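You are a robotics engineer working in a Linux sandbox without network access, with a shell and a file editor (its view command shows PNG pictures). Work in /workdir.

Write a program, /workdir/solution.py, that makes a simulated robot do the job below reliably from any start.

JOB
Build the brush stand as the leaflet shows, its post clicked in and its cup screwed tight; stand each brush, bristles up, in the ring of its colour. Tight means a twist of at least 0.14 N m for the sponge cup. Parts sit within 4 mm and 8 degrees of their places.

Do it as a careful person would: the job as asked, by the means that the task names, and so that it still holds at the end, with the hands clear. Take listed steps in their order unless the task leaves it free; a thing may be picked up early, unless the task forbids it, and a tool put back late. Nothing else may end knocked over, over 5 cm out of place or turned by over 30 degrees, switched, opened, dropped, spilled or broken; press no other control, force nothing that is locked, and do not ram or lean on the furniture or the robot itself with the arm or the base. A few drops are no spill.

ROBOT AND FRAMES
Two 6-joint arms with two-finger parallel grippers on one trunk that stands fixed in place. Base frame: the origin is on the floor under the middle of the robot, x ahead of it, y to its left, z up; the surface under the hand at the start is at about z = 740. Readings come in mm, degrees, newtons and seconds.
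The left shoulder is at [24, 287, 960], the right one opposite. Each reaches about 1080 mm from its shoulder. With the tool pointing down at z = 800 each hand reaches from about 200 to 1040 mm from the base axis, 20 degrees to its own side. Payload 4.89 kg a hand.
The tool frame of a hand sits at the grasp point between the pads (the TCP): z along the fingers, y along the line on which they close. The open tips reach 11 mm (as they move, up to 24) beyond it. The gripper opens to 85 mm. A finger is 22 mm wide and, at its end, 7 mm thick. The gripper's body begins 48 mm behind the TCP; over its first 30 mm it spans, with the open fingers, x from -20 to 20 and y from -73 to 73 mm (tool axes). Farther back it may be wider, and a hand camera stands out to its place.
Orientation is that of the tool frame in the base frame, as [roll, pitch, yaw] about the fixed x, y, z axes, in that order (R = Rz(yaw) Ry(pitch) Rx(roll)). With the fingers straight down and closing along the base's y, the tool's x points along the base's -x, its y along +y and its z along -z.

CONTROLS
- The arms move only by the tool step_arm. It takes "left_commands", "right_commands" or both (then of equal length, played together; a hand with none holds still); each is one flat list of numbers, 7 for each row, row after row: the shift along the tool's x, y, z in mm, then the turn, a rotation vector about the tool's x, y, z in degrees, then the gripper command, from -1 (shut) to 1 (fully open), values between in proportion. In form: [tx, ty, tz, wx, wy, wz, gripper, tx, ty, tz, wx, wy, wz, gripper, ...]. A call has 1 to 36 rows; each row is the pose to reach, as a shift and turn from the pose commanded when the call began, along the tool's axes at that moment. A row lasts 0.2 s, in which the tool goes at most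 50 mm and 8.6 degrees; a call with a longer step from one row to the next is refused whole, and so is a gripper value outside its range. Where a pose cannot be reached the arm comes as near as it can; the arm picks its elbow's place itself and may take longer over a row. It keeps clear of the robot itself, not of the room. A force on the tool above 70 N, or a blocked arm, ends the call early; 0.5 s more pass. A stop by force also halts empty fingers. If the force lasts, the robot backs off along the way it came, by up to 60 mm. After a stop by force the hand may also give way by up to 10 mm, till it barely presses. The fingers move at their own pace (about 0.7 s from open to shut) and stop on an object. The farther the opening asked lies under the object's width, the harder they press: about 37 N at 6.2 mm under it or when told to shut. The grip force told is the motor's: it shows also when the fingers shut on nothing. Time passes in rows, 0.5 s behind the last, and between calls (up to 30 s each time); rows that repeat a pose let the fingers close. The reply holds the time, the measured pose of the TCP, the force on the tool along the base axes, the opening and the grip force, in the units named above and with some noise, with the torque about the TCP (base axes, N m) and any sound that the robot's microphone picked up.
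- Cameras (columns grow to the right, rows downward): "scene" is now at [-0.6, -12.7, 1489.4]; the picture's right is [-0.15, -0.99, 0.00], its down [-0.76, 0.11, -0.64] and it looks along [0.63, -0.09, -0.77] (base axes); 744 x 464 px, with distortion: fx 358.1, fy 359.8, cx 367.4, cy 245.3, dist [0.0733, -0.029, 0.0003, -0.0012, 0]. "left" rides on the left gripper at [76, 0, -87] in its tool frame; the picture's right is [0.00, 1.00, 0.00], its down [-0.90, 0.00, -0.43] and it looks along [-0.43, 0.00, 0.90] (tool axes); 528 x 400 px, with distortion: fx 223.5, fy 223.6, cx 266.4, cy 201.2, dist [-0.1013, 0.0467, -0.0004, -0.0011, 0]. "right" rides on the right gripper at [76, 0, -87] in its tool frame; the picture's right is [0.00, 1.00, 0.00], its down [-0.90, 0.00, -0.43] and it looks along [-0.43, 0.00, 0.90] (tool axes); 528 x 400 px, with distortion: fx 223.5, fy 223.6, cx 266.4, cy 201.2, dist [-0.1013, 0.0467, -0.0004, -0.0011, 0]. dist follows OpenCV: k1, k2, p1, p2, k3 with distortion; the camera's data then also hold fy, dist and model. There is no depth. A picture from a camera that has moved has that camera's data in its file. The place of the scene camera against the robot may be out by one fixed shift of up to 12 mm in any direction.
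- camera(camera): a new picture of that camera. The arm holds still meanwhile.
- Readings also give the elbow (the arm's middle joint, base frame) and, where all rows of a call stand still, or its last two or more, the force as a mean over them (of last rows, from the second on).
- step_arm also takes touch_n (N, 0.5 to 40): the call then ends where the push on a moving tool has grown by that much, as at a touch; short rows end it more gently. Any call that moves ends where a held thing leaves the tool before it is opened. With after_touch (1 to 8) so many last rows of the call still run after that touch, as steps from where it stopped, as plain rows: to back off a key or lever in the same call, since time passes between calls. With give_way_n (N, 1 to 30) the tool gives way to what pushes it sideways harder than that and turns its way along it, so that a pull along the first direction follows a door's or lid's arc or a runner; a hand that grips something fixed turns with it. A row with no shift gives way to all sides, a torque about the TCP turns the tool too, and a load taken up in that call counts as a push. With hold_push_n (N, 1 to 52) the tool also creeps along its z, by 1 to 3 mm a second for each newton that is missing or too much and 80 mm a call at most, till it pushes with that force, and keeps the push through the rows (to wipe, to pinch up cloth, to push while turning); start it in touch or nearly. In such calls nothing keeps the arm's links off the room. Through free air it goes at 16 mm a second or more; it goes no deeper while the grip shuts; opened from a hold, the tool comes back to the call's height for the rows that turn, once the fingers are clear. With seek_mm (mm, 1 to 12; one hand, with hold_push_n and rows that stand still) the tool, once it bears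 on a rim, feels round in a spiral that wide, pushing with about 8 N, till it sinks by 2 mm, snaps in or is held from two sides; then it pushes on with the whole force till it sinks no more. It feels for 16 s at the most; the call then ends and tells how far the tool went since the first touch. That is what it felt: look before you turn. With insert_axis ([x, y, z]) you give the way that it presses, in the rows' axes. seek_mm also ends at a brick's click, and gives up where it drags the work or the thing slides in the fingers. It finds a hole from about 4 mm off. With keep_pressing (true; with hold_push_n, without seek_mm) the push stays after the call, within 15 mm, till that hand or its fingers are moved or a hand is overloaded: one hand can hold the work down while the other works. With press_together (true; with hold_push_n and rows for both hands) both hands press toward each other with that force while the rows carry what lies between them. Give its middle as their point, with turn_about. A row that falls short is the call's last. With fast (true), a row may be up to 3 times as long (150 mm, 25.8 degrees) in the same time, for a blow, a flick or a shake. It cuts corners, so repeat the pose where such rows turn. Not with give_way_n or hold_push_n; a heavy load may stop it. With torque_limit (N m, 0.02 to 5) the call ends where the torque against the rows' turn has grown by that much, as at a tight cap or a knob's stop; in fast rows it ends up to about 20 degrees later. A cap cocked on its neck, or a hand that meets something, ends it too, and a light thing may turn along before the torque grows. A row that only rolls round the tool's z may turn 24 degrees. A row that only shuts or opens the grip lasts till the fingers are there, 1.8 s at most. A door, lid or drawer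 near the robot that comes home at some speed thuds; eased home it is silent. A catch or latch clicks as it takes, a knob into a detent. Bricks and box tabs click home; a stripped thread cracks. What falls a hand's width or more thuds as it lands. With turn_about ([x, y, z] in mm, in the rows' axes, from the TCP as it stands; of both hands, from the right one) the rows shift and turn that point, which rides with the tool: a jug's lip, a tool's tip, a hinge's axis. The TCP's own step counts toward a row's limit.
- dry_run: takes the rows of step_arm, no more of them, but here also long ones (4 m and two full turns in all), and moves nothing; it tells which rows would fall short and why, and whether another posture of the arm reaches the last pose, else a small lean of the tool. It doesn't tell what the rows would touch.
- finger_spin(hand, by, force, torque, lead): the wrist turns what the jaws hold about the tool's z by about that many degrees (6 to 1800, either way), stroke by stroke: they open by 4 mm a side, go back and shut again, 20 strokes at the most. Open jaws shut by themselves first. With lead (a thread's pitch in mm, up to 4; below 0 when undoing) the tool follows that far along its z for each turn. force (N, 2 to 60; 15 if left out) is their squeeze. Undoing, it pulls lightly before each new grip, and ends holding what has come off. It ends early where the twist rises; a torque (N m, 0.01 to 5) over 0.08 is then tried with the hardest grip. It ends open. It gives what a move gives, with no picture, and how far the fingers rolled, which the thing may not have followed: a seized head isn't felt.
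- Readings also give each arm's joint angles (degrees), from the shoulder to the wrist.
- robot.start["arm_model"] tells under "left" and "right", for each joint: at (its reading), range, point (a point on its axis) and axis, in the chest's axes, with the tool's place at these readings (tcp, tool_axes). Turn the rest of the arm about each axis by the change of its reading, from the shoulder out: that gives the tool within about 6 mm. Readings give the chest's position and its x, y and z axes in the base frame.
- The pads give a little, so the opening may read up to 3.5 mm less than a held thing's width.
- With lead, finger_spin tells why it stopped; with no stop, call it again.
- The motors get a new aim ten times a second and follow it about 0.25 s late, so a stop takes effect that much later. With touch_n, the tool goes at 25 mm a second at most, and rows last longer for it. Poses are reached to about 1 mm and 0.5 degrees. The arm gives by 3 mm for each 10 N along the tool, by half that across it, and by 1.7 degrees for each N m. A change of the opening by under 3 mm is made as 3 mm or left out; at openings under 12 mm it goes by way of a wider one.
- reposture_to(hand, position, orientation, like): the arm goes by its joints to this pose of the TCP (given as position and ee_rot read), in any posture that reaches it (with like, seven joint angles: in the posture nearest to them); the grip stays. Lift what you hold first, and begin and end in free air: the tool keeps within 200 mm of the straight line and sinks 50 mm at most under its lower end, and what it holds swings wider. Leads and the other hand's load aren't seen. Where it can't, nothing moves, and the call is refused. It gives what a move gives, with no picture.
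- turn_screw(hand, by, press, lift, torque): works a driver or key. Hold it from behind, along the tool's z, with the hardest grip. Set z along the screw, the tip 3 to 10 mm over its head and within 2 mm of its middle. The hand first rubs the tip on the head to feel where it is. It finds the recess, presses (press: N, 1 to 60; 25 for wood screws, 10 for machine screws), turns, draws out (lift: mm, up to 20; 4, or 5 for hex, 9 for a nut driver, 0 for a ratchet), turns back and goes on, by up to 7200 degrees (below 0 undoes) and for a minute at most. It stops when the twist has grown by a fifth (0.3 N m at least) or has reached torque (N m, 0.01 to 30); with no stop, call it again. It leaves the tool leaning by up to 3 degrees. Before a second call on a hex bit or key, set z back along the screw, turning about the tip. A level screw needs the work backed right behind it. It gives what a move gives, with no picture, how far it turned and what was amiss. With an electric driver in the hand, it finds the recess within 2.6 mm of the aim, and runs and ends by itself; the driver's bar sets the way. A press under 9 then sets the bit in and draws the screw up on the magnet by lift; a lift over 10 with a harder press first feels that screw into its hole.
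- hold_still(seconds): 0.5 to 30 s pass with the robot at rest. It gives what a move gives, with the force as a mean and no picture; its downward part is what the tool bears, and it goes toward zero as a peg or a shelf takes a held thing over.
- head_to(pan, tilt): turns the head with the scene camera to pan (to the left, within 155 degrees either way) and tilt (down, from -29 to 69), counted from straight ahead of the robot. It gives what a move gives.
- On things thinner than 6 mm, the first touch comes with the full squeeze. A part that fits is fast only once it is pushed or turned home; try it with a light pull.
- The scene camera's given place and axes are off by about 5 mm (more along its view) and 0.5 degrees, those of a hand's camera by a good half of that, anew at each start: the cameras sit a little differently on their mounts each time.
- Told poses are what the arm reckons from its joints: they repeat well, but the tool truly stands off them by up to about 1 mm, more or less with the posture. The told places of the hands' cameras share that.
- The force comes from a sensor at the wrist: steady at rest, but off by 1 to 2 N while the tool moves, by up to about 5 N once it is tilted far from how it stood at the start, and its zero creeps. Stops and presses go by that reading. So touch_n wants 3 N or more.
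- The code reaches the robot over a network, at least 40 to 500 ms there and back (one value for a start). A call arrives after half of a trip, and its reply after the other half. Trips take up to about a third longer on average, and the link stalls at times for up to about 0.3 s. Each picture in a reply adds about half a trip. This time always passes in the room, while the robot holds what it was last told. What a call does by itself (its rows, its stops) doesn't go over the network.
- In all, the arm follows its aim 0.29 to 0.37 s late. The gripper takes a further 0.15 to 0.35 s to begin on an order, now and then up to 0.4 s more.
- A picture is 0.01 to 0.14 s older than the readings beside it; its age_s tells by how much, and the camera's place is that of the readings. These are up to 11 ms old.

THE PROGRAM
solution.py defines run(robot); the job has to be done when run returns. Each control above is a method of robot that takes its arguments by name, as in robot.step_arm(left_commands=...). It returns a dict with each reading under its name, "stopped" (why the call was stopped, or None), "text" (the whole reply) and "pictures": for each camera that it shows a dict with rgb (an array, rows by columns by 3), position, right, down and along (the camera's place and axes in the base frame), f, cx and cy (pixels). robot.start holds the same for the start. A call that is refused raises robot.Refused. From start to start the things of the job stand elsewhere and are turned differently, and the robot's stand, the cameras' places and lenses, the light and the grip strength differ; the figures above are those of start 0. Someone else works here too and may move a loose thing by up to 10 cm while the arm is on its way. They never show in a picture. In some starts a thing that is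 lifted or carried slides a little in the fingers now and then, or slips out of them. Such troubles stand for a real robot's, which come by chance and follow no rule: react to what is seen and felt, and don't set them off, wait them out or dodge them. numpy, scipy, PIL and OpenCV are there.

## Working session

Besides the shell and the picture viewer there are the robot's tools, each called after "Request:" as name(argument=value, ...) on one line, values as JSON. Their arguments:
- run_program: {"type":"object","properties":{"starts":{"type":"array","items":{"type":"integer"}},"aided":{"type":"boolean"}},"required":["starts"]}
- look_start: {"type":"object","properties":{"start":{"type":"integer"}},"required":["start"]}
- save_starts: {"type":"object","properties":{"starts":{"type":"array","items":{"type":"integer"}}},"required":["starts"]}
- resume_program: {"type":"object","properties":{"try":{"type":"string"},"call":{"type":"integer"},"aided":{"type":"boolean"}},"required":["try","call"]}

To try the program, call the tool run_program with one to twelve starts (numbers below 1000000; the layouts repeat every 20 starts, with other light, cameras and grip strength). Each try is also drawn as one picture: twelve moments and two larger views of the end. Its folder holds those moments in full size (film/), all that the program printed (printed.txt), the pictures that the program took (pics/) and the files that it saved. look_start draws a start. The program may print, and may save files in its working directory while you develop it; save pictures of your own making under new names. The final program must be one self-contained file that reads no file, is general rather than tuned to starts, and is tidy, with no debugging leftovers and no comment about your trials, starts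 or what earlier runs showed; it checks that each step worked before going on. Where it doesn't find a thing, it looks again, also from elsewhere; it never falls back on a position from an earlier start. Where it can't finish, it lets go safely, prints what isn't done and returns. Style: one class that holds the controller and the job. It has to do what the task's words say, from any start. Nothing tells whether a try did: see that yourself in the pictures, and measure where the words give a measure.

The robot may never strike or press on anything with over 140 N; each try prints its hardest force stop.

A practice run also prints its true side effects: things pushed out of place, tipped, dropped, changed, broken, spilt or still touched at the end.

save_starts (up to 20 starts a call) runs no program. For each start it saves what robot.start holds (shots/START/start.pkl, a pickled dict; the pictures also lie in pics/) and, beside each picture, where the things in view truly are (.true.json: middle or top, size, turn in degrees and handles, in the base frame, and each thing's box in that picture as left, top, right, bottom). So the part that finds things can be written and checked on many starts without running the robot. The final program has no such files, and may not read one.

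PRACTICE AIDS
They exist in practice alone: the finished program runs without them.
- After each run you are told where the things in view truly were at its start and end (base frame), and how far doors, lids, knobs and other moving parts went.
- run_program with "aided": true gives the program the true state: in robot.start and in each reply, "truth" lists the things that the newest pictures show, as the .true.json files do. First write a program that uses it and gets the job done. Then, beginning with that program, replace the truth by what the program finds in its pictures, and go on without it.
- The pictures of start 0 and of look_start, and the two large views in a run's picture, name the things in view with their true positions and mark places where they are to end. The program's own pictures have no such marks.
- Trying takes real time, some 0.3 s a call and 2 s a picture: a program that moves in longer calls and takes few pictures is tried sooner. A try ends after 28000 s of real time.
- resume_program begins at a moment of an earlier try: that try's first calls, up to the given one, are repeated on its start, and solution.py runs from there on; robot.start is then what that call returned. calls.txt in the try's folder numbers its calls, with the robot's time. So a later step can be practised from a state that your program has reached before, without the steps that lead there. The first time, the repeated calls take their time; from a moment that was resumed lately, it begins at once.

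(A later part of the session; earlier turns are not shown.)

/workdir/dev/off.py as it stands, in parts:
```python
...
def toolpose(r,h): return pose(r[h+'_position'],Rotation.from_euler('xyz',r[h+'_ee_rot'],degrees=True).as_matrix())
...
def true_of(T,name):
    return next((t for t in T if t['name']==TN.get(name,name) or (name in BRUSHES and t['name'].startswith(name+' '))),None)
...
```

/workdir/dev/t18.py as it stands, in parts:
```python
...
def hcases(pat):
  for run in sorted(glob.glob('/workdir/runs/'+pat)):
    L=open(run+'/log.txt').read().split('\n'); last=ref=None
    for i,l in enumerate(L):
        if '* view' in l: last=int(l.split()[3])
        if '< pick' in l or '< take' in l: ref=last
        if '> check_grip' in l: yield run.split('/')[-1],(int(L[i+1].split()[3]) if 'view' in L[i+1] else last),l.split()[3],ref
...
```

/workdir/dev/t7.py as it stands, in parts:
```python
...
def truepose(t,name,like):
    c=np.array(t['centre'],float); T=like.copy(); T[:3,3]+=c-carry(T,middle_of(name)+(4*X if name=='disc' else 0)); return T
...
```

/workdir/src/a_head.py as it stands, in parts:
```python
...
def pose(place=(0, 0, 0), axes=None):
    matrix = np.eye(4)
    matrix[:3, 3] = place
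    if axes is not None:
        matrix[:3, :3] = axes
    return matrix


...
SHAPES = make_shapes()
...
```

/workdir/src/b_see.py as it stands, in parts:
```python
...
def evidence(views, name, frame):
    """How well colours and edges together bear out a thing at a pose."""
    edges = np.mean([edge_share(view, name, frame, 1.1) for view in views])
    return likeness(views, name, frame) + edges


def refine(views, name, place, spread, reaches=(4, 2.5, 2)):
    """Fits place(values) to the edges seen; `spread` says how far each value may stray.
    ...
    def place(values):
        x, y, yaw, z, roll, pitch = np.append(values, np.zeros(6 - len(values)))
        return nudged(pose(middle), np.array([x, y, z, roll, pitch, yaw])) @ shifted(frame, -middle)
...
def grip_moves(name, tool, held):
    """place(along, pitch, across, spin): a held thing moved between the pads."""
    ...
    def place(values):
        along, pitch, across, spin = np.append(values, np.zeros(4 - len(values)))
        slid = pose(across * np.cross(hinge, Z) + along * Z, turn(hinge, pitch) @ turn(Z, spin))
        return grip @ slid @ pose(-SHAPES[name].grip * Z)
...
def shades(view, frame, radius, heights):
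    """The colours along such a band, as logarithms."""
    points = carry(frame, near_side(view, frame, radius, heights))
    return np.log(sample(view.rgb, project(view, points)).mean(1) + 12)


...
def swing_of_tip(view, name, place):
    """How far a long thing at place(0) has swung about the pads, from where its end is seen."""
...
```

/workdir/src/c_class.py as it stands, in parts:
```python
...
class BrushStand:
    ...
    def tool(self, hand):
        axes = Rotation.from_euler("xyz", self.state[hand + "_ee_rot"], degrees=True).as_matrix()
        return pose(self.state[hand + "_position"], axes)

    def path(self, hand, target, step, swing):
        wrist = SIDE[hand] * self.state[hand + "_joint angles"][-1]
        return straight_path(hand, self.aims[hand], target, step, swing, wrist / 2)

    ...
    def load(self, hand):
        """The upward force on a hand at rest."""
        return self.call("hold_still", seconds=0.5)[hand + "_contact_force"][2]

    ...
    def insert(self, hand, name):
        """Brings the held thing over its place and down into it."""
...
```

```bash
cd /workdir && sed -n 381,760p src/c_class.py
```

```text
            raise RuntimeError("the stand is not where it was")
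        if hidden and gap(before["foot"], self.poses["foot"]) < 6:
            self.poses = before

    def check_grip(self, hand, view, least):
        """Measures how the held thing sits between the fingers, and heeds a slide over `least`."""
        held, tool = self.held[hand], self.tool(hand)
        place = grip_moves(held.name, tool, held.frame)
        if SHAPES[held.name].length > 100:
            frame = fit_long(view, held.name, place, (held.last_view, held.origin))
        else:
            frame = refine([view], held.name, place, (4, 4, 1.5, 0.3), (12, 7, 4, 2.5, 2))
        if gap(frame, tool @ held.frame) > least:
            held.frame = inverse(tool) @ frame

    def unseen(self, hand, names, view):
        """Those things that are not seen in their places, in a view or else from round about."""
        views, centre = [view], carry(self.poses["foot"], 90 * Z)
        for yaw in (80, 20, 130, -40, None):
            names = [name for name in names
                     if likeness(views, name, self.seat(name)) < SHAPES[name].seen]
            if not names or yaw is None:
                return names
            views = self.look_from(hand, [facing(centre, 290, -SIDE[hand] * yaw, 40)])

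    # Handling

    def seat(self, name):
        """Where a thing belongs."""
        if name in BRUSHES:
            return raised(self.poses["disc"] @ pose(ring_place(name)), TABLE + BRUSH_HEIGHTS[0])
        return raised(self.poses["foot"], TABLE + PARTS[name][0])

    def choose_grasp(self, hand, name, targets):
        """The best pair of ways to take a thing and to set it down at one of some targets."""
        shape, frame, pairs = SHAPES[name], self.poses[name], []
        every = range(0, 360, 180 if name == "post" else 15)
        frames, leans = [frame], LYING_LEANS if lies(frame) else shape.leans
        if lies(targets[0]):
            leans = [side * (tilt_of(frame) + more) for more in (0, 15, -15, 30) for side in (1, -1)]
        elif lies(frame) and "sleeve" in name:
            frames.append(frame @ pose(shape.length * Z, turn(X, 180)))
        for frame, (rank, lean) in product(frames, enumerate(leans)):
            depth, above = grasp_depth(name, frame, lean), [0 if lean > 0 else 180]
            takes = ways_to_hold(hand, name, frame, above if lies(frame) else every, lean, depth,
                                 self.poses)
            for order, target in enumerate(targets if takes else []):
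                puts = ways_to_hold(hand, name, target, above if lies(target) else every, lean,
                                    depth, self.poses)
                pairs += [(take.cost + put.cost + 0.04 * (rank + order), take, put)
                          for take in takes for put in puts if (put.yaw - take.yaw) % shape.alike == 0]
        for _, *ways in sorted(pairs, key=lambda pair: pair[0]):
            if all(self.in_reach(hand, way) for way in ways):
                return ways
        return None

    def in_reach(self, hand, way):
        if way.in_reach is None:
            way.in_reach = self.can_reach(hand, shifted(way.tool, 150 * Z),
                                          backed_off(way.tool, READY), way.tool)
        return way.in_reach

    def take(self, hand, name, targets):
        """Grips a thing, looking at it on the way in; gives the target that the grip suits."""
        ways = self.choose_grasp(hand, name, targets)
        if not ways:
            return None
        take, put = ways
        self.clues[name] = self.poses[name] = take.tool @ inverse(take.grasp)
        self.openings[hand] = take.opening
        self.travel(hand, backed_off(take.tool, READY))
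        views = []
        for back in (30, 0, None):
            views.append(self.look(hand))
            if not self.confirm(name, views) or gap(self.poses[name] @ take.grasp, take.tool) > 7:
                raise RuntimeError(f"the {name} is not where it was")
            tool = self.poses[name] @ take.grasp
            if back is not None and not self.move(hand, backed_off(tool, back), 8, touch_n=5):
                raise RuntimeError(f"something is in the way to the {name}")
        origin = self.poses.pop(name)
        self.held[hand] = SimpleNamespace(
            name=name, frame=between_pads(name, inverse(self.tool(hand)) @ origin), origin=origin,
            last_view=views[-1], spin=pose(axes=turn(Z, put.yaw - take.yaw)), opening=put.opening)
        self.grip(hand, 31 if name == "egg" else 0)
        if name != "egg" and abs(self.state[hand + "_opening"] - SHAPES[name].width) > 4.5:
            self.release(hand, origin)
            raise RuntimeError(f"the {name} is not gripped as meant")
        return put.tool @ inverse(put.grasp)

    def lift(self, hand, by):
        """Raises the held thing; if it is caught, lets go of it where it is."""
        start, held = self.aims[hand], self.held[hand]
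        if not self.shift(hand, by * Z, touch_n=6):
            self.go(hand, start, 5)
            self.release(hand, start @ held.frame)
            raise RuntimeError(f"the {held.name} does not come up")

    def holding_at(self, hand, target, up=0.0):
        """The tool's pose that brings the held thing to a target, or that much over it."""
        held = self.held[hand]
        return shifted(target, up * Z) @ held.spin @ inverse(held.frame)

    def height(self, hand):
        """How high the held thing's underside is over the table."""
        return (self.tool(hand) @ self.held[hand].frame)[2, 3] - TABLE

    def lower(self, hand, height, force=4, step=5.0):
        """Lowers the held thing to a height, or until it touches."""
        return self.shift(hand, (height - self.height(hand)) * Z, step, touch_n=force)

    def hover(self, hand, target, up):
        """Brings the held thing's underside exactly over a target."""
        self.go(hand, self.holding_at(hand, target, up + 4), 15)
        for _ in range(2):
            off = (target - self.tool(hand) @ self.held[hand].frame)[:2, 3]
            if np.linalg.norm(off) > 0.45:
                self.shift(hand, np.append(0.8 * off, -2))

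    def enter_ring(self, hand):
        """Eases a brush's tip through the disc, which bears only a light touch."""
        return any(self.lower(hand, BRUSH_HEIGHTS[1] - 9, 3, 1.0) for _ in range(2))

    def sink(self, hand, name):
        """Lowers the held thing into its place, feeling for the way if it stops early."""
        seat, _, limit = PARTS.get(name, BRUSH_HEIGHTS)
        goal = seat + SLIDE.get(name, -4.0)
        self.lower(hand, goal)
        for _ in range(2):
            if self.height(hand) > limit:
                self.lower(hand, goal, 6, 2.0)
        if self.height(hand) > limit and (name in PARTS or self.height(hand) < 28):
            self.feel(hand, 4 if name in PARTS else 2.5)
            self.lower(hand, goal)
        return self.height(hand) <= limit

    def insert(self, hand, name):
        """Brings the held thing over its place and down into it."""
        seat, entry, _ = PARTS.get(name, BRUSH_HEIGHTS)
        for attempt, aside in enumerate((0, 0, 2.2, -2.2)):
            self.travel(hand, self.holding_at(hand, self.seat(name), entry - seat + 25))
            view = self.look(hand)
            self.check_grip(hand, view, 0 if attempt else 2.5)
            self.check_stand(hand, view)
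            target = shifted(self.seat(name), aside * np.cross(self.aims[hand][:3, 1], Z))
            self.hover(hand, target, entry - seat + 4)
            if (name in PARTS or self.enter_ring(hand)) and self.sink(hand, name):
                return
            self.unload(hand)
            self.lift(hand, entry + 12 - self.height(hand))
            if self.post_popped:
                break
        raise RuntimeError(f"the {name} does not go in")

    def click(self, hand):
        """Presses the post home and tries it with a light pull."""
        for force in (20, 28):
            self.shift(hand, -22 * Z, 1.0, touch_n=force)
            self.unload(hand)
            self.shift(hand, 3 * Z)
            if self.load(hand) < -3:
                self.unload(hand)
                return
        raise RuntimeError("the post does not click in")

    def spin(self, hand, by, **options):
        """Turns the held thing along its thread; tells whether it has come to a firm stop."""
        reply = self.call("finger_spin", hand=hand, by=by, lead=np.copysign(PITCH, by), **options)
        self.aims[hand] = self.tool(hand)
        self.screwed += np.copysign(reply["fingers rolled"], by)
        return "rose to the torque" in (reply["stopped"] or "")

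    def screw(self, hand):
        """Spins the cup down until it is tight. If that is too early, it sits askew."""
        stops = any(self.spin(hand, 720, torque=TIGHT) for _ in range(4))
        if stops and self.screwed > 720:
            return
        if stops:
            self.spin(hand, -self.screwed - 180)
        self.screwed = 0.0
        self.grip(hand, 0)
        raise RuntimeError("the cup does not get tight")

    def release(self, hand, place):
        """Lets go of the held thing at a place and backs away from it."""
        held, self.held[hand] = self.held[hand], None
        self.poses[held.name] = place
        self.grip(hand, held.opening)
        self.go(hand, backed_off(self.aims[hand], READY), 20)

    def put_down(self, hand, place):
        """Sets the held thing down at a place away from the stand."""
        self.travel(hand, self.holding_at(hand, place, 45))
        self.lower(hand, place[2, 3] - TABLE - 3, 3, 2.0)
        if self.height(hand) > place[2, 3] - TABLE + 8 and not lies(place):
            self.feel(hand, 4)
            self.lower(hand, place[2, 3] - TABLE - 3, 3, 2.0)
        self.release(hand, place)

    def put_back(self, hand):
        self.lift(hand, 16)
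        self.held[hand].spin = pose()
        self.put_down(hand, self.held[hand].origin)

    def free_places(self, name, tilt):
        """Poses for a thing on the emptiest parts of the board; lying, it points away."""
        spots = carry(self.poses["board"], [(x, y, 16) for x in (0, -60, 60) for y in (0, -45, 45)])
        if tilt and SHAPES[name].length > 100:
            spots = spots[:1]
        others = [other for other in PARTS if other in self.poses and other != name]
        room = np.min([distance_to(other, self.poses[other], spots) for other in others + ["foot"]], 0)
        return [resting(name, spots[index], spots[index, 2], yaw, tilt)
                for index in np.argsort(-np.minimum(room, 90), kind="stable")[:2]
                for yaw in ((60, -60, 0) if tilt else (0,))]

    def fetch(self, hand, name):
        """Takes a thing so that it can be fitted, setting it down more handily first if need be."""
        for _ in range(3):
            if name not in self.in_block():
                if not (name in self.poses and self.study(hand, name) or self.find(hand, name)):
                    raise RuntimeError(f"the {name} was not found")
            frame, place = self.poses[name], None
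            if name == "cup" and lies(frame):
                place = self.take(hand, name, self.free_places(name, 0))
            else:
                self.take(hand, name, [shifted(self.seat(name), SLIDE.get(name, 0.0) * Z)])
            if not self.held[hand] and lies(frame):
                place = self.take(hand, name, self.free_places(name, tilt_of(frame)))
            if not self.held[hand]:
                break
            self.lift(hand, 16)
            if place is None:
                return
            self.put_down(hand, place)
        raise RuntimeError(f"there is no free way to take the {name}")

    # The job

    def is_seated(self, name, frame):
        """Whether a thing that is let go at a pose ends in its place."""
        seat, entry = self.seat(name), PARTS.get(name, BRUSH_HEIGHTS)[1]
        return gap(raised(frame, seat[2, 3]), seat) < 6 and frame[2, 3] < TABLE + entry

    def install(self, hand, name):
        """Gets one thing into its place on the stand, from wherever it is now."""
        fasten = {"post": self.click, "cup": self.screw}.get(name)
        if self.held[hand]:
            self.insert(hand, name)
        elif name not in self.poses or not self.is_seated(name, self.poses[name]):
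            self.fetch(hand, name)
            self.insert(hand, name)
        elif fasten and self.take(hand, name, [self.seat(name)]) is None:
            raise RuntimeError(f"there is no free way to the {name}")
        if self.held[hand]:
            if fasten:
                fasten(hand)
            self.release(hand, self.seat(name))
        self.done.append(name)
        view = self.look(hand)
        self.follow_stand(view)
        if self.unseen(hand, [name], view):
            self.miss(name)
            raise RuntimeError(f"the {name} is not seen in its place")

    def miss(self, name):
        self.done.remove(name)
        self.clues[name] = self.poses.pop(name)

    def get_clear(self, hand):
        """Takes a hand away from where a step has failed, and notes what it has lost."""
        held = self.held[hand]
        if held and self.still_holds(hand):
            self.unload(hand)
            self.lift(hand, 16)
        elif held:
            self.held[hand], self.clues[held.name] = None, self.tool(hand) @ held.frame
            if self.is_seated(held.name, self.clues[held.name]):
                self.poses[held.name] = self.seat(held.name)
            self.shift(hand, 60 * Z, 30)
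        else:
            self.move(hand, backed_off(self.aims[hand], READY), 20)
        self.park(hand)
        if not self.held[hand]:
            self.grip(hand, OPEN)

    def press_home(self, hand):
        """Clicks the post in again, by the cup on its top."""
        if self.take(hand, "cup", [self.seat("cup")]) is None:
            raise RuntimeError("there is no free way to the cup")
        try:
            self.click(hand)
            self.post_popped = False
        finally:
            self.release(hand, self.seat("cup"))

    def recover(self, hand, name):
        """Gets the hand clear after a step has failed, and looks at everything anew."""
        self.get_clear(hand)
        self.find_stand(OTHER[hand])
        if self.post_popped and "cup" in self.done:
            self.press_home(OTHER[hand])
        self.park(OTHER[hand])
        if self.held[hand] or name in self.poses and self.is_seated(name, self.poses[name]):
            return
        if name in PARTS:
            self.find_parts(hand)
        elif self.find_brushes(hand)[name] < 0.3:
            hole = self.poses[name]
            if not self.find(hand, name):
                self.poses[name] = hole

    def persist(self, hand, name):
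        """Tries a step until it works; a grip that has failed twice is given up for a new one."""
        for attempt in range(6):
            try:
                if attempt in (2, 4) and self.held[hand] and self.still_holds(hand):
                    self.put_back(hand)
                if attempt or self.post_popped:
                    self.recover(hand, name)
                return self.install(hand, name)
            except RuntimeError as trouble:
                print(f"Trouble: {trouble}.")
        raise RuntimeError(f"the {name} could not be put in its place")

    def build(self):
        """Follows the leaflet, and then makes sure that nothing loose has gone from the stand."""
        for _ in range(2):
            for hand, names in (("left", PARTS), ("right", BRUSH_ORDER)):
                for name in names:
                    if name not in self.done:
                        self.persist(hand, name)
                self.park(hand)
            missing = self.unseen("right", ["egg", *BRUSHES], self.look("left"))
            self.park("right")
            if not missing:
                return
            for name in missing:
                self.miss(name)

    def let_go(self, hand):
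        """Frees a hand and takes it out of the way."""
        try:
            if self.held[hand] and self.still_holds(hand):
                self.put_back(hand)
            self.get_clear(hand)
        except RuntimeError:
            if self.held[hand] and self.still_holds(hand):
                self.lower(hand, 0, 3, 2.0)
                self.release(hand, self.tool(hand) @ self.held[hand].frame)

    def run(self):
        try:
            self.survey()
            self.build()
        except (RuntimeError, ValueError) as trouble:
            print(f"Stopped: {trouble}.")
            for hand in HANDS if self.clues else ():
                with suppress(RuntimeError):
                    self.let_go(hand)
        missing = [name for name in (*PARTS, *BRUSH_ORDER) if name not in self.done]
        if missing:
            print(f"Not in place: {', '.join(missing)}.")
        if self.post_popped:
            print("The post is no longer clicked in.")
        if not missing and not self.post_popped:
            print("The stand is built and every brush stands in its ring.")


def run(robot):
    BrushStand(robot).run()
```

```bash
cd /workdir && cat dev/wrap.py dev/ed.py dev/off.py dev/sum.sh; ls dev; ls runs | tail -40
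```

```text
# ---- development wrapper
import pickle as _pk, time as _time, traceback as _tb, os as _os
np.set_printoptions(precision=1, suppress=True, linewidth=200)
_TN = {'post': 'gold post', 'disc': 'guide disc', 'cup': 'sponge cup', 'egg': 'blending egg', 'foot': 'marble foot', 'board': 'parts board', 'block': 'brush block'}
class Dev(BrushStand):
    def __init__(self, robot):
        super().__init__(robot); self.lf = open('log.txt', 'w'); self.n = 0; self.t0 = _time.time(); self.depth = 0; self.truth = {}; self.tag = ''
        self.note(robot.start)
    def note(self, r):
        for t in r.get('truth', []) or []: self.truth[t['name']] = (t, self.state['t'])
    def say(self, *a):
        print('%6.1f' % self.state['t'], ' ' * self.depth, *a, file=self.lf, flush=True)
    def call(self, control, **kw):
        r = super().call(control, **kw); self.note(r)
        ex = [l[:170] for l in r['text'].split('\n') if l.startswith(('heard', 'fingers', 'felt', 'seek', 'went'))]
        h = self.h = 'left' if 'left_commands' in kw else 'right' if 'right_commands' in kw else kw.get('hand', getattr(self, 'h', 'left'))
        o = {k: v for k, v in kw.items() if 'commands' not in k and k != 'insert_axis'}
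        if control not in ('camera', 'dry_run'):
            S = self.state
            self.say('.', control[:4], h[0], np.array(S[h + '_position']), tool_angles(h, self.tool(h)), 'F', np.array(S[h + '_contact_force']), 'g', S[h + '_opening'], S[h + '_grasp_force'], o or '', (r['stopped'] or '').replace('the force on the tool changed by as much as was asked; the commanded pose now lies on the row', 'TOUCH' + ' ' * 99)[:110].strip(), ex or '')
            if 'seek_mm' in kw or control == 'finger_spin': self.say('   ', [l[:300] for l in r['text'].split('\n') if not l.startswith(('t:', 'left_', 'right_', 'chest', 'head'))])
        return r
    def view(self, camera, picture):
        self.n += 1
        _os.makedirs('v', exist_ok=True)
        pic = dict(picture); pic['rgb'] = cv2.imencode('.png', np.ascontiguousarray(picture['rgb']))[1]
        _pk.dump({'pic': pic, 'read': {k: v for k, v in self.state.items() if k not in ('pictures', 'text', 'arm_model')}, 'mount': self.mounts[camera], 'camera': camera, 'poses': dict(self.poses), 'done': list(self.done), 'tag': self.tag,
                  'truth': {k: v[0] for k, v in self.truth.items() if self.state['t'] - v[1] < 1}, 'held': {h: v and (v.name, v.frame) for h, v in self.held.items()}}, open('v/%03d.pkl' % self.n, 'wb'))
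        self.say('* view', self.n, camera)
        self.last = super().view(camera, picture); return self.last
    def err(self, name, frame=None):
        frame = self.poses.get(name) if frame is None else frame
        if frame is None: return 'none'
        t = [v for k, v in self.truth.items() if k == _TN.get(name, name) or (name in BRUSHES and k.startswith(name + ' '))]
        c = carry(frame, middle_of(name) + (4 * X if name in ('foot', 'disc') else 0))
        out = '%s %s yaw %.1f tilt %.1f' % (name, c, yaw_of(frame), tilt_of(frame))
        if t: out += ' | err %s yaw %.1f tilt %s%s' % (c - t[0][0]['centre'], t[0][0]['yaw'] + 90, t[0][0]['tilt'], ' (old)' if self.state['t'] - t[0][1] > 3 else '')
        return out
def _trace(name):
    inner = getattr(BrushStand, name, None)
    if inner is None: return
    def outer(self, *a, **k):
        sa = [x for x in a if isinstance(x, (str, int, float)) or (isinstance(x, list) and x and isinstance(x[0], str))]
        old = self.tag; self.tag = name + ' ' + ' '.join(map(str, sa)); self.say('>', name, *sa); self.depth += 1; t = _time.process_time()
        h0 = name == 'check_grip' and self.held[a[0]].frame
        try:
            r = inner(self, *a, **k)
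        except Exception as e:
            self.depth -= 1; self.tag = old; self.say('!', name, repr(e)); raise
        self.depth -= 1; self.tag = old
        names = [x for x in sa if isinstance(x, str) and x in SHAPES] + [y for x in sa if isinstance(x, list) for y in x]
        if name in ('find_stand', 'check_stand'): names = ['foot'] + ['disc'] * ('disc' in self.done)
        if name == 'find_brushes': names = ['block']
        if name == 'check_grip' and self.held[a[0]]:
            h = self.held[a[0]]; self.say('  held', h.frame[:3, 3], h.frame[:3, 2] * 57.3, self.err(h.name, self.tool(a[0]) @ h.frame))
            if gap(h0, h.frame) > 0: self.say('  CORRECTED', h.name, (self.tool(a[0]) @ (h.frame - h0))[:3, 3], 'turn %.1f' % angle_between(h0, h.frame), 'was', self.err(h.name, self.tool(a[0]) @ h0).split('|')[-1])
        if name == 'unseen': self.say('  score', [(n, round(float(likeness([a[2]], n, self.seat(n))), 2)) for n in a[1]]); names = []
        if name == 'find_brushes': self.say('  ', {k: round(float(v), 2) for k, v in r.items()})
        if name == 'sightings': self.say('  ', [(round(float(s), 2), np.round(carry(f, middle_of(n))).astype(int).tolist(), int(tilt_of(f))) for s, n, f in r]); return r
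        if name == 'choose_grasp': self.say('  ', [(round(w.cost, 2), tool_angles(a[0], w.tool), w.opening) for w in r or []]); names = []; 
        self.say("<", name, r if isinstance(r, (bool, np.bool_, float, list)) and name != "choose_grasp" else '', 'cpu %.1f' % (_time.process_time() - t), *[('\n' + ' ' * 12 if len(names) > 1 else '') + self.err(n) for n in names if n in self.poses])
        return r
    setattr(Dev, name, outer)
for _n in 'calibrate sightings search find measure find_stand locate find_brushes find_parts install take choose_grasp insert check_grip check_stand click screw release unseen recover put_down put_back press_home let_go study fetch'.split(): _trace(_n)
def _experiment(job): job.run()
def run(robot):
    global _lk
    job = Dev(robot)
    try: _experiment(job)
    except Exception:
        job.say(_tb.format_exc()); print(_tb.format_exc()[-90:])
    _pk.dump({k: getattr(job, k) for k in ('poses', 'done', 'mounts', 'openings')}, open('end.pkl', 'wb'))
    print('real %.0f cpu %.0f' % (_time.time() - job.t0, _time.process_time()))
class Ed:
    def __init__(s,f): s.f='/workdir/'+f; s.c=open(s.f).read()
    def rep(s,a,b,n=1):
        assert s.c.count(a)==n,(s.c.count(a),a); s.c=s.c.replace(a,b); return s
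    def method(s,name,new):
        c=s.c; i=c.index('    def %s('%name); j=min(x for x in (c.find('\n    def ',i+5),c.find('\n    # ',i+5),c.find('\n\ndef run',i)) if x>0)
        s.c=c[:i]+new.strip('\n')+('\n' if new.strip() else '')+c[j+(0 if new.strip() else 1):]; return s
    def func(s,name,new):
        c=s.c; i=c.index('\ndef %s('%name)+1; j=c.find('\n\n\n',i); j=len(c) if j<0 else j+3
        s.c=c[:i]+(new.strip('\n')+('\n\n\n' if j<len(c) else '\n') if new.strip() else '')+c[j:]; return s
    def save(s): open(s.f,'w').write(s.c)
import sys,pickle,json,time,glob,numpy as np,cv2
np.set_printoptions(precision=2,suppress=True,linewidth=170)
exec(open('/workdir/src/a_head.py').read()+open('/workdir/src/b_see.py').read()+open('/workdir/src/c_class.py').read())
def toolpose(r,h): return pose(r[h+'_position'],Rotation.from_euler('xyz',r[h+'_ee_rot'],degrees=True).as_matrix())
def hands(r): return [(toolpose(r,h),r[h+'_opening']) for h in HANDS]
def draw(view,items,S=2,mask=True,crop=None):
    im=view.rgb.copy()
    if mask: im[...,2]+=60*(1-view.seen)
    im=cv2.resize(np.clip(im,0,255).astype(np.uint8),None,fx=S,fy=S,interpolation=cv2.INTER_CUBIC)
    for n,T in items:
        if n in('table','leaflet') or carry(inverse(view.frame),carry(T,SHAPES[n].points))[:,2].min()<10: continue
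        for p in SHAPES[n].pieces:
            h=cv2.convexHull(project(view,carry(T,p.points)))
            cv2.polylines(im,[((np.clip(h,-3000,3000)+.5)*S*16-8).astype(np.int32)],True,(0,255,255),1,cv2.LINE_AA,4)
    if crop is not None:
        c=((project(view,crop[0])+.5)*S).astype(int); r=int(crop[1]*S); im=cv2.getRectSubPix(im,(2*r,2*r),(float(c[0]),float(c[1])))
    return im[::-1,::-1].copy() if view.rgb.shape[1]==528 else im
def sheet(ims,cols,f='pics/a.png'):
    h=max(i.shape[0] for i in ims);w=max(i.shape[1] for i in ims); W=np.zeros((h*((len(ims)+cols-1)//cols),w*cols,3),np.uint8)
    for k,i in enumerate(ims): W[k//cols*h:k//cols*h+i.shape[0],k%cols*w:k%cols*w+i.shape[1]]=i
    cv2.imwrite('/workdir/'+f,W[...,::-1])
def label(im,t):
    cv2.putText(im,t,(3,14),0,.45,(0,0,0),3); cv2.putText(im,t,(3,14),0,.45,(255,255,0),1); return im
def load(run,n):
    d=pickle.load(open(sorted(glob.glob(f'/workdir/runs/{run}*'))[0]+'/v/%03d.pkl'%n,'rb')); d['pic']['rgb']=cv2.imdecode(d['pic']['rgb'],1)
    v=make_view(d['pic'],d['mount'],hands(d['read'])); v.d=d; return v
def items(v):
    return list(v.d['poses'].items())+[(x[0],toolpose(v.d['read'],h)@x[1]) for h,x in v.d['held'].items() if x]
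TN = {'post': 'gold post', 'disc': 'guide disc', 'cup': 'sponge cup', 'egg': 'blending egg', 'foot': 'marble foot', 'board': 'parts board', 'block': 'brush block'}
def true_of(T,name):
    return next((t for t in T if t['name']==TN.get(name,name) or (name in BRUSHES and t['name'].startswith(name+' '))),None)
def job_of(v):
    j=BrushStand(SimpleNamespace(start=v.d['read'])); j.poses=dict(v.d['poses']); j.done=list(v.d['done'])
    j.held={h:x and SimpleNamespace(name=x[0],frame=x[1]) for h,x in v.d['held'].items()}; return j
#!/bin/bash
# sum.sh RUN : one compact line per start
for d in /workdir/runs/$1_start*; do echo -n "${d##*start}: "; grep -E "held \[|CORRECTED|! install|! recover|! put_back|heard|'seek_mm'" $d/log.txt | sed -e 's/  */ /g' -e 's/^ *\([0-9]*\)\.[0-9] held \[[^]]*\] \[[^]]*\] \([a-z]*\)[a-z ]*\[.*| err \[ *\([^]]*\)\] yaw.*tilt \([0-9]*\).*/\2(\3 t\4)/' -e 's/\. [a-z]* .*heard:/HEARD/' -e 's/\. step.*seek_mm.*/SEEK/' -e 's/! install RuntimeError//' -e 's/ t0)/)/' -e 's/ yaw [-0-9.]* tilt/ t/' | grep -v "HEARD snap" | awk -F'[( )]' '/^[a-z]*\(/{if (($2*$2+$3*$3+$4*$4)<6.3 && ($1=="egg" || $5!~/t[2-9]$|t[0-9][0-9]$/)) next} {print}' | cut -c1-100 | tr '\n' ';'; echo; done
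E.npy
brief.sh
cal0.npy
cam.py
crop.py
e1.py
e10.py
e11.py
e2.py
e3.py
e4.py
e5.py
e6.py
e7.py
e8.py
e9.py
ed.py
held.py
lastview.sh
lib0.py
m1.py
m2.py
m3.py
m4.py
m5.py
m6.py
mont.py
off.py
show.py
sum.sh
t1.py
t10.py
t11.py
t12.py
t13.py
t14.py
t15.py
t16.py
t17.py
t18.py
t19.py
t2.py
t3.py
t4.py
t5.py
t6.py
t7.py
t8.py
t9.py
wrap.py
011_start8
011_start9
012_start0
012_start1
012_start17
012_start8
013_start1
014_start0
014_start1
014_start17
014_start8
015_start1
016_start17
017_start17
017_start22
017_start23
017_start8
018_start17
019_start17
020_start105
020_start106
020_start107
020_start109
020_start110
020_start111
020_start113
020_start117
021_start120
021_start121
021_start122
021_start123
021_start124
021_start125
021_start126
021_start127
021_start128
021_start129
021_start130
021_start131
022_start129
```

```bash
cd /workdir && cat dev/t18.py; echo ------; cat dev/t15.py; echo -----; cat dev/t19.py; echo ----; cat dev/e11.py; echo; cat dev/e8.py; cat dev/show.py; cat dev/held.py
```

```text
exec(open('/workdir/dev/t7.py').read().split("if __name__")[0])
from collections import defaultdict
def hcases(pat):
  for run in sorted(glob.glob('/workdir/runs/'+pat)):
    L=open(run+'/log.txt').read().split('\n'); last=ref=None
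    for i,l in enumerate(L):
        if '* view' in l: last=int(l.split()[3])
        if '< pick' in l or '< take' in l: ref=last
        if '> check_grip' in l: yield run.split('/')[-1],(int(L[i+1].split()[3]) if 'view' in L[i+1] else last),l.split()[3],ref
def one(c):
    run,n,h,ref=c
    v=load(run,n); name,H=v.d['held'][h]; r=load(run,ref); tool=toolpose(v.d['read'],h); t=true_of(list(v.d['truth'].values()),name)
    if t is None or name not in r.d['poses']: return None
    before=(r,r.d['poses'][name]); T0=tool@H; ax=np.cross(tool[:3,1],Z); T=truepose(t,name,T0)
    A,F=fit_held(v,name,grip_moves(name,tool,H),before)
    H2=inverse(tool)@grip_moves(name,tool,H)([11]); A2,_=fit_held(v,name,grip_moves(name,tool,H2),before)
    return name,run[9:]+':%d'%n,(T-T0)[2,3],(A-T)[2,3],(A2-T)[2,3],(F-T)[:3,3]@ax,(F-T)[2,3],t['tilt']
from multiprocessing import Pool
with Pool(2) as p: R=[x for x in p.map(one,list(hcases(sys.argv[1]))) if x]
for name in ('post','black sleeve','disc','gold sleeve','cup','egg',None):
    X_=[x for x in R if x[0]==name or (name is None and x[0] in BRUSHES)]; M=np.array([x[2:7] for x in X_])
    print(name,len(M),'mean',M.mean(0),'sd',M.std(0))
    for x in X_:
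        if abs(x[2])>2 or max(map(abs,x[3:7]))>2.5: print('    ',x[0],x[1],np.array(x[2:]).round(1))
------
exec(open('/workdir/dev/off.py').read())
def studies(pat,names=None):
  for run in sorted(glob.glob('/workdir/runs/'+pat)):
    try: L=open(run+'/log.txt').read().split('\n')
    except OSError: continue
    cur=None
    for l in L:
        if '> study' in l: cur=(l.split(None,4)[4].strip(),[])
        elif cur and '* view' in l: cur[1].append(int(l.split()[3]))
        elif cur and '< study' in l:
            if cur[1] and (not names or cur[0] in names): yield (run.split('/')[-1],*cur)
            cur=None
if __name__=='__main__':
  v=load('021_start128',15); T=v.d['poses']['post']; px=project(v,carry(T,[(-4.5,0,z) for z in range(15,105,15)]+[(4.5,0,z) for z in range(15,105,15)]+[(0,y,12) for y in (-30,20,40)]))[None]
  print(sample(v.hue,px).round(0),sample(v.chroma,px),sample(v.light,px),edge_share(v,'post',T),likeness([v],'post',T),sep='\n')
  c=[s for s in studies('021_start124',['cup'])]; print(c)
  ims=[]
  for n in c[0][2]+c[1][2][:1]:
    v=load('021_start124',n); ims.append(draw(v,[],S=4,mask=False,crop=(np.array([533,316,758.]),50)))
  sheet(ims,4)
-----
exec(open('/workdir/dev/t18.py').read().split("def one")[0])
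ims=[]
for run,n,h,ref in hcases('02[01]*'):
    d=pickle.load(open(f'/workdir/runs/{run}/v/%03d.pkl'%n,'rb')); name,H=d['held'][h]
    if name!='post': continue
    v=load(run,n); tool=toolpose(v.d['read'],h); pl=grip_moves(name,tool,H); A=np.arange(-20,8.1,.5); out=[]
    stud=lathe([(109,2.5),(121,2.5)]); body=brick((-4.5,-7,0),(4.5,7,107))
    ch=np.vstack([body,brick((-3.5,-5,0),(3.5,5,110))])
    for ol in ([body],[body,stud],[ch,stud],[stud]):
        SHAPES['post'].outlines=ol
        E=np.array([edge_share(v,name,pl([a]),1.1) for a in A]); L=np.array([likeness([v],name,pl([a])) for a in A])
        out+=[A[E.argmax()],A[(E+L).argmax()]]
    print(run,np.array(out))
    if len(ims)<8: ims.append(draw(v,[(name,tool@H)] if len(ims)%2 else [],S=5,mask=False,crop=(carry(tool@H,105*Z),40)))
sheet(ims,4)
----
def _experiment(job):
    h='left'; job.openings[h]=63
    for o in (31, 27, 23, 18, 34, 0):
        out=[]
        def rd(r): out.append('%s/%s%s'%(job.state[h+'_opening'],job.state[h+'_grasp_force'],'!' if r and r['stopped'] else ''))
        base=job.aims[h]
        job.openings[h]=o; rd(job.play(h,[base]*2)); rd(job.play(h,[base]*2))
        for z in (8,16,8,0):
            rd(job.play(h,[shifted(base,z*Z)]*3))
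        job.openings[h]=63; job.play(h,[base]*3)
        print(o,*out)

AID = True
# show.py RUN SCALE COLS n n n  (negative scale: no overlay)
exec(open('/workdir/dev/off.py').read())
S=float(sys.argv[2]); ims=[]
for a in sys.argv[4:]:
    run,n=(a.split(':') if ':' in a else (sys.argv[1],a)); v=load(run,int(n))
    ims.append(label(draw(v,items(v) if S>0 else [],S=abs(S),mask=S>0),f"{run}:{n} {v.d['tag']}"))
sheet(ims,int(sys.argv[3]))
# held.py S R COLS run:n ... : crop round the held thing
exec(open('/workdir/dev/off.py').read())
S=float(sys.argv[1]); ims=[]
for a in sys.argv[4:]:
    run,n=a.split(':'); v=load(run,int(n)); h=v.d['camera']; name,H=v.d['held'][h]; T=toolpose(v.d['read'],h)@H
    ims.append(label(draw(v,[(name,T)] if S>0 else [],S=abs(S),mask=False,crop=(carry(T,middle_of(name)),float(sys.argv[2]))),f"{run[4:]}:{n} {name}"))
sheet(ims,int(sys.argv[3]))
```

View /workdir/start0/pics/000_scene.png

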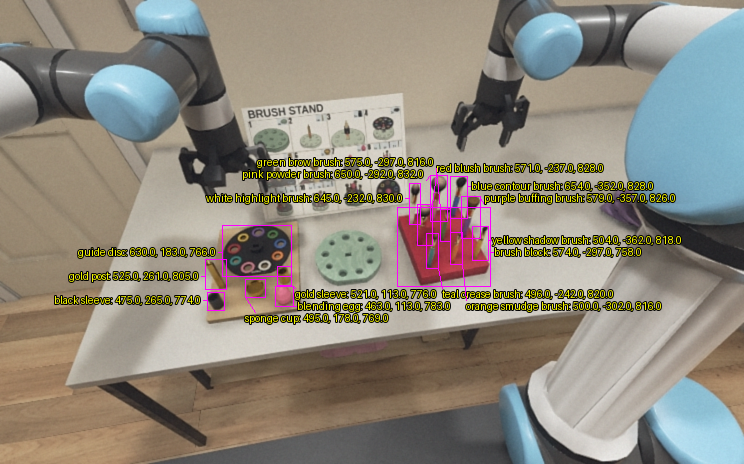

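```bash
cd /workdir && cat > dev/t20.py <<'EOF'
exec(open('/workdir/dev/t18.py').read().split("def one")[0])
for run,n,h,ref in hcases('02[01]*'):
    d=pickle.load(open(f'/workdir/runs/{run}/v/%03d.pkl'%n,'rb')); name,H=d['held'][h]
    if name!='post': continue
    v=load(run,n); r=load(run,ref); tool=toolpose(v.d['read'],h); pl=grip_moves(name,tool,H)
    t=true_of(list(v.d['truth'].values()),name); T0=tool@H; T=truepose(t,name,T0)
    hs=np.arange(80,125.1,.25); out=[]
    for vv,F in ((v,T0),(r,r.d['poses'][name])):
        s=shades(vv,F,4.5,hs).mean(1); g=s[:-6]-s[6:]; k=g.argmax(); g2=np.where(abs(np.arange(len(g))-k)>12,g,0)
        out+= [hs[3:-3][k], g[k], hs[3:-3][g2.argmax()], g2.max()]
    print(run,'%.1f'%(T-T0)[2,3],np.array(out))
EOF
python3 dev/t20.py
```

```text
020_start105 0.4 [105.75   0.49 122.5    0.38 122.     0.55 105.5    0.41]
020_start106 0.4 [105.5    0.65 121.75   0.34 111.     0.4  121.75   0.34]
020_start107 0.1 [105.5    0.51 121.75   0.37 105.75   0.22 117.     0.1 ]
020_start109 0.5 [121.5    0.45 104.75   0.42 111.     0.46 122.     0.46]
020_start110 0.4 [105.5    0.48 118.     0.38 122.5    0.56 105.75   0.51]
020_start111 0.5 [105.5    0.59 122.     0.43 106.25   0.4  112.     0.37]
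020_start113 0.6 [105.     0.51 122.     0.46 122.     0.48 105.5    0.31]
020_start117 1.0 [106.75   0.55 123.25   0.49 106.     0.38 115.25   0.14]
021_start120 0.2 [106.5    0.48 122.5    0.33 122.     0.39 105.5    0.25]
021_start121 0.9 [105.25   0.54 121.75   0.36 105.5    0.48 117.5    0.2 ]
021_start122 0.2 [105.75   0.48 122.25   0.46 106.     0.27 113.5    0.27]
021_start123 0.6 [105.75   0.5  122.5    0.36 105.5    0.38 122.25   0.33]
021_start124 0.7 [106.     0.54 122.5    0.4  105.5    0.43 111.5    0.42]
021_start125 0.3 [122.25   0.42 105.75   0.39 106.     0.33 111.5    0.22]
021_start126 0.4 [105.5    0.65 122.25   0.39 122.25   0.36 111.     0.28]
021_start127 -0.4 [105.5    0.58 122.     0.32 122.5    0.34 105.5    0.31]
021_start129 -0.2 [105.75   0.46 122.5    0.33 121.75   0.51 104.75   0.25]
021_start130 -0.3 [105.75   0.52 122.     0.4  106.     0.47 122.5    0.4 ]
021_start131 0.4 [105.25   0.41 122.     0.37 122.5    0.38 111.5    0.3 ]
```

```bash
cd /workdir && cat > /tmp/ed.py <<'EOF'
import sys; sys.path.insert(0,'/workdir/dev')
from ed import Ed
e=Ed('src/b_see.py')
e.func('rise_of_marks','''
def rise_of_marks(view, name, frame, before):
    """How far a held ferrule, or the post's stud, has shifted since `before`, a view and pose."""
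    heights = np.arange(-26, 26.1, 0.25)
    radius = 4.5 if name == "post" else SHAPES[name].width / 2
    marks = [np.linalg.norm(np.gradient(shades(*seen, radius, 116 + heights), axis=0), axis=1)
             for seen in ((view, frame), before)]
    now, then = (np.sqrt(one) - np.sqrt(one).mean() for one in marks)
    match = np.correlate(now, then, "same")
    return heights[np.where(abs(heights + 4) < 14, match, -np.inf).argmax()]
''')
e.func('fit_held','''
def fit_held(view, name, place, before):
    """Two poses of a held thing: one slid only along its axis, and one that has swung too."""
    if SHAPES[name].length > 100:
        along = rise_of_marks(view, name, place([0]), before)
        swung = place([along, swing_of_tip(view, name, lambda by: place([along, by]))])
    else:
        along = max(np.arange(-20, 8.1, 0.5), key=lambda by: evidence([view], name, place([by])))
        swung = refine([view], name, lambda values: place(values + (along, 0, 0, 0)),
                       (3, 4, 1.5, 0.3), (7, 4, 2.5, 2))
    return place([along]), swung
''')
e.save()
EOF
python3 /tmp/ed.py && time python3 dev/t18.py '02[01]*'
```

```text
post 19 mean [ 0.35 -0.39 -0.39 -0.54 -0.39] sd [0.36 0.49 0.49 0.88 0.49]
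black sleeve 19 mean [-0.51 -0.23 -0.23  0.29 -0.36] sd [2.09 0.82 0.82 0.99 0.8 ]
     black sleeve 129:25 [-9.3  0.8  0.8  1.5  0.2  1. ]
disc 19 mean [-0.15 -0.92 -0.92 -0.21  0.08] sd [0.33 1.2  1.2  0.74 0.51]
     disc 125:33 [ 0.5 -3.5 -3.5  0.  -0.8  0. ]
gold sleeve 19 mean [-0.65 -0.08  0.42  0.13 -0.29] sd [2.89 0.79 1.87 0.77 0.69]
     gold sleeve 121:42 [-12.8  -1.7   7.8  -1.   -1.4   0. ]
cup 18 mean [-0.29 -0.07 -0.07  0.76 -0.81] sd [1.17 0.61 0.61 0.94 0.68]
     cup 109:64 [-5.  -1.  -1.   2.1 -1.6  2. ]
egg 18 mean [ 0.03 -1.36 -1.36 -0.25 -1.59] sd [0.99 0.8  0.8  0.76 0.81]
     egg 109:75 [ 0.  -2.5 -2.5 -0.8 -2.4  0. ]
     egg 110:74 [ 2.7 -0.7 -0.7 -0.  -1.   3. ]
     egg 117:86 [ 2.3 -0.8 -0.8 -0.9 -0.8  4. ]
     egg 120:58 [ 0.5 -2.  -2.  -0.9 -2.6  0. ]
     egg 121:64 [-0.5 -2.  -2.  -1.7 -2.6  0. ]
None 130 mean [ 0.05  0.01  0.04 -0.31  0.02] sd [0.63 0.51 0.54 1.38 0.52]
     white 113:117 [-0.1  0.6  0.6 -3.6  0.7  0. ]
     blue 113:131 [ 0.1  0.2  0.2 -3.   0.2  0. ]
     red 117:115 [ 0.2 -0.2 -0.2 -2.6 -0.2  0. ]
     blue 117:150 [4.2 0.  0.3 0.4 0.  0. ]
     teal 120:83 [ 0.3 -0.6 -0.6  2.6 -0.6  0. ]
     white 121:99 [-0.   2.3  2.5 -2.3  2.3  0. ]
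     white 122:94 [-0.6  0.8  0.8 -3.5  0.9  0. ]
     white 125:95 [-0.3  0.5  0.5 -3.2  0.6  1. ]
     white 126:93 [ 0.7 -0.2 -0.2 -2.5 -0.1  0. ]
     white 130:94 [ 0.3  2.5  2.5 -5.2  2.6  0. ]
     white 130:95 [-2.7  0.2  0.2  5.5  0.3  3. ]
     white 131:105 [ 2.3  0.7  0.7 -2.4  0.7  0. ]
real	0m14.918s
user	0m26.555s
sys	0m1.121s
```

```bash
cd /workdir && cat runs/0[12]*/log.txt | grep -E "^ *[0-9.]+ +\. " | sed -e 's/.* g [0-9.]* [0-9.]* //' -e "s/{[^}]*}//" -e 's/[0-9.]\+/N/g' | sort | uniq -c | sort -rn | head -30; grep -h -B3 -A3 "left the tool" runs/021*/log.txt | cut -c1-220 | head -60; cat runs/022*/printed.txt | head -20
```

```text
   7238   
    197  stopped in row N (right hand): TOUCH 
    184  stopped in row N (left hand): TOUCH 
     36   ['fingers rolled: N']
     25  the twist at the wrist rose to the torque asked for ['fingers rolled: N']
     20  stopped in row N (left hand): TOUCH ['heard: snap']
     15  stopped in row N (left hand): the held thing left the tool; the commanded pose is now the measured one 
     12  stopped in row N (left hand): the force on the tool changed by as much as was asked; the commanded pose now li 
     10   ['heard: snap']
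      3  stopped in row N (left hand): it sank and bears again, or is held from two sides; the commanded pose is now th 
      2  stopped in row N (right hand): TOUCH ['heard: pop']
      1  stopped in row N (right hand): it sank and bears again, or is held from two sides; the commanded pose is now t 
      1   ['heard: thud, thud, thud']
      1   ['heard: pop']
 409.2     * view 58 left
 409.2     > measure egg
 409.2     < measure True cpu 0.1 egg [419.5 184.6 783. ] yaw -0.0 tilt 0.0 | err [-0.5 -0.4  0. ] yaw 2.0 tilt 0
 412.1     . step l [418.7 184.6 792.2] [-14.9  -0.   -0.2] F [-0.4  0.3 -1.3] g 38.0 1.5  stopped in row 2 (left hand): the held thing left the tool; the commanded pose is now the measured one 
 412.1    < take  cpu 1.1
 414.0    . step l [418.9 184.4 808. ] [-14.9  -0.   -0.2] F [ 0.   0.  -2.2] g 32.8 3.6 {'touch_n': 6}  
 414.0   < fetch  cpu 1.7
--
 406.8     * view 57 left
 406.8     > measure egg
 406.8     < measure True cpu 0.1 egg [464.6  21.4 783. ] yaw 0.0 tilt 0.0 | err [0.6 1.4 0. ] yaw 6.0 tilt 0
 409.1     . step l [465.3  21.2 791.7] [-30.3   0.1  -0. ] F [-0.2  0.3  0.4] g 32.8 7.1  stopped in row 2 (left hand): the held thing left the tool; the commanded pose is now the measured one 
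 409.1    < take  cpu 1.0
 410.9    . step l [465.1  21.2 807.6] [-30.3   0.1  -0. ] F [-0.3  0.6 -0.3] g 32.0 4.4 {'touch_n': 6}  
 410.9   < fetch  cpu 1.5
--
 494.8     * view 63 left
 494.8     > measure egg
 494.8     < measure True cpu 0.1 egg [424.9 118.6 783. ] yaw 0.0 tilt 0.0 | err [ 0.9 -1.4  0. ] yaw 2.0 tilt 0
 497.2     . step l [424.8 118.4 791.7] [-30.1   0.1  -0.1] F [-0.2  1.1  2.3] g 33.3 9.4  stopped in row 2 (left hand): the held thing left the tool; the commanded pose is now the measured one 
 497.2    < take  cpu 1.1
 498.4    . step l [424.7 118.6 804.1] [-30.1   0.1  -0.1] F [0.2 0.9 0.2] g 35.6 1.8 {'touch_n': 6} stopped in row 4 (left hand): the held thing left the tool; the commanded pose is now the measured one 
 500.9    . step l [424.9 118.5 791.4] [-30.  -0.   0.] F [0.1 0.6 1. ] g 40.3 1.7  stopped in row 5 (left hand): the held thing left the tool; the commanded pose is now the measured one 
 500.9   ! fetch RuntimeError('the left hand was held up')
 500.9  ! install RuntimeError('the left hand was held up')
 500.9  > recover left egg
 502.1   . hold l [424.9 118.5 791.3] [-30.  -0.   0.] F [0.2 0.9 1.1] g 34.3 0.1 {'seconds': 0.5}  
 503.7   . step l [424.6 118.6 806.9] [-30.  -0.   0.] F [0. 1. 0.] g 32.5 1.0 {'touch_n': 6} stopped in row 6 (left hand): the held thing left the tool; the commanded pose is now the measured one 
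 506.2   . step l [425.3 118.6 791.6] [-30.1   0.1  -0.1] F [0.3 1.  1. ] g 32.0 2.2   
 506.2   > release left
 508.0    . step l [425.4 118.5 791.6] [-30.1   0.1  -0.1] F [0.2 1.  1.4] g 62.9 0.1   
--
 574.9     * view 75 left
 574.9     > measure egg
 574.9     < measure True cpu 0.1 egg [424.  118.2 783. ] yaw 0.0 tilt 0.0 | err [-0.  -0.8  0. ] yaw 4.0 tilt 0
 577.7     . step l [424.3 118.3 792.3] [-30.    0.1  -0.1] F [-0.4  0.9  1.1] g 39.3 1.4  stopped in row 2 (left hand): the held thing left the tool; the commanded pose is now the measured one 
 577.7    < take  cpu 1.0
 579.2    . step l [423.8 118.5 808.4] [-30.   -0.   -0.1] F [-0.1  1.1  0.4] g 32.0 2.3 {'touch_n': 6} stopped in row 6 (left hand): the held thing left the tool; the commanded pose is now the measured one 
 582.1    . step l [423.9 118.  792.2] [-30.    0.2  -0.1] F [0.  0.7 1.4] g 34.1 16.0   
 582.1    > release left
 583.8     . step l [424.  117.9 792.3] [-30.    0.2  -0.1] F [-0.3  0.4  1.2] g 62.9 0.0   
--
 466.4     * view 57 left
 466.4     > measure egg
 466.4     < measure True cpu 0.0 egg [554.  172.3 783. ] yaw -0.0 tilt 0.0 | err [1.  0.3 0. ] yaw 161.0 tilt 0
 469.6     . step l [553.6 171.8 792.1] [-14.8  -0.   -0.1] F [1.  0.6 0.6] g 38.8 1.9  stopped in row 2 (left hand): the held thing left the tool; the commanded pose is now the measured one 
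 469.6    < take  cpu 0.9
 471.2    . step l [553.7 171.9 805.2] [-14.8  -0.   -0. ] F [0.1 0.2 0.2] g 31.3 5.1 {'touch_n': 6} stopped in row 5 (left hand): the held thing left the tool; the commanded pose is now the measured one 
 473.2    . step l [554.2 171.7 794.5] [-14.8  -0.   -0. ] F [0.4 0.6 5.2] g 31.6 4.7   
 473.2    > release left
 475.5     . step l [554.1 171.8 794.5] [-14.8  -0.   -0. ] F [0.2 0.5 0.9] g 62.9 0.0   
31 34.1/5.6! 34.3/7.2! 31.2/4.9 31.2/5.3 31.2/4.2 31.2/5.0
27 29.6/5.7 29.1/7.5 29.1/7.2 29.1/7.5 29.1/7.7 29.1/7.1
23 26.8/13.3 26.8/13.7 26.8/13.1 26.8/13.9 26.8/13.9 26.8/13.8
18 24.4/26.0 24.4/25.6 24.4/26.4 24.4/25.6 24.4/25.8 24.4/26.2
34 35.1/3.7! 34.8/1.9 34.8/1.8 34.8/1.7 34.8/1.9 34.8/1.8
0 23.9/29.7 23.9/29.1 23.9/29.2 23.9/30.7 23.9/29.8 23.9/29.8
real 36 cpu 1
```

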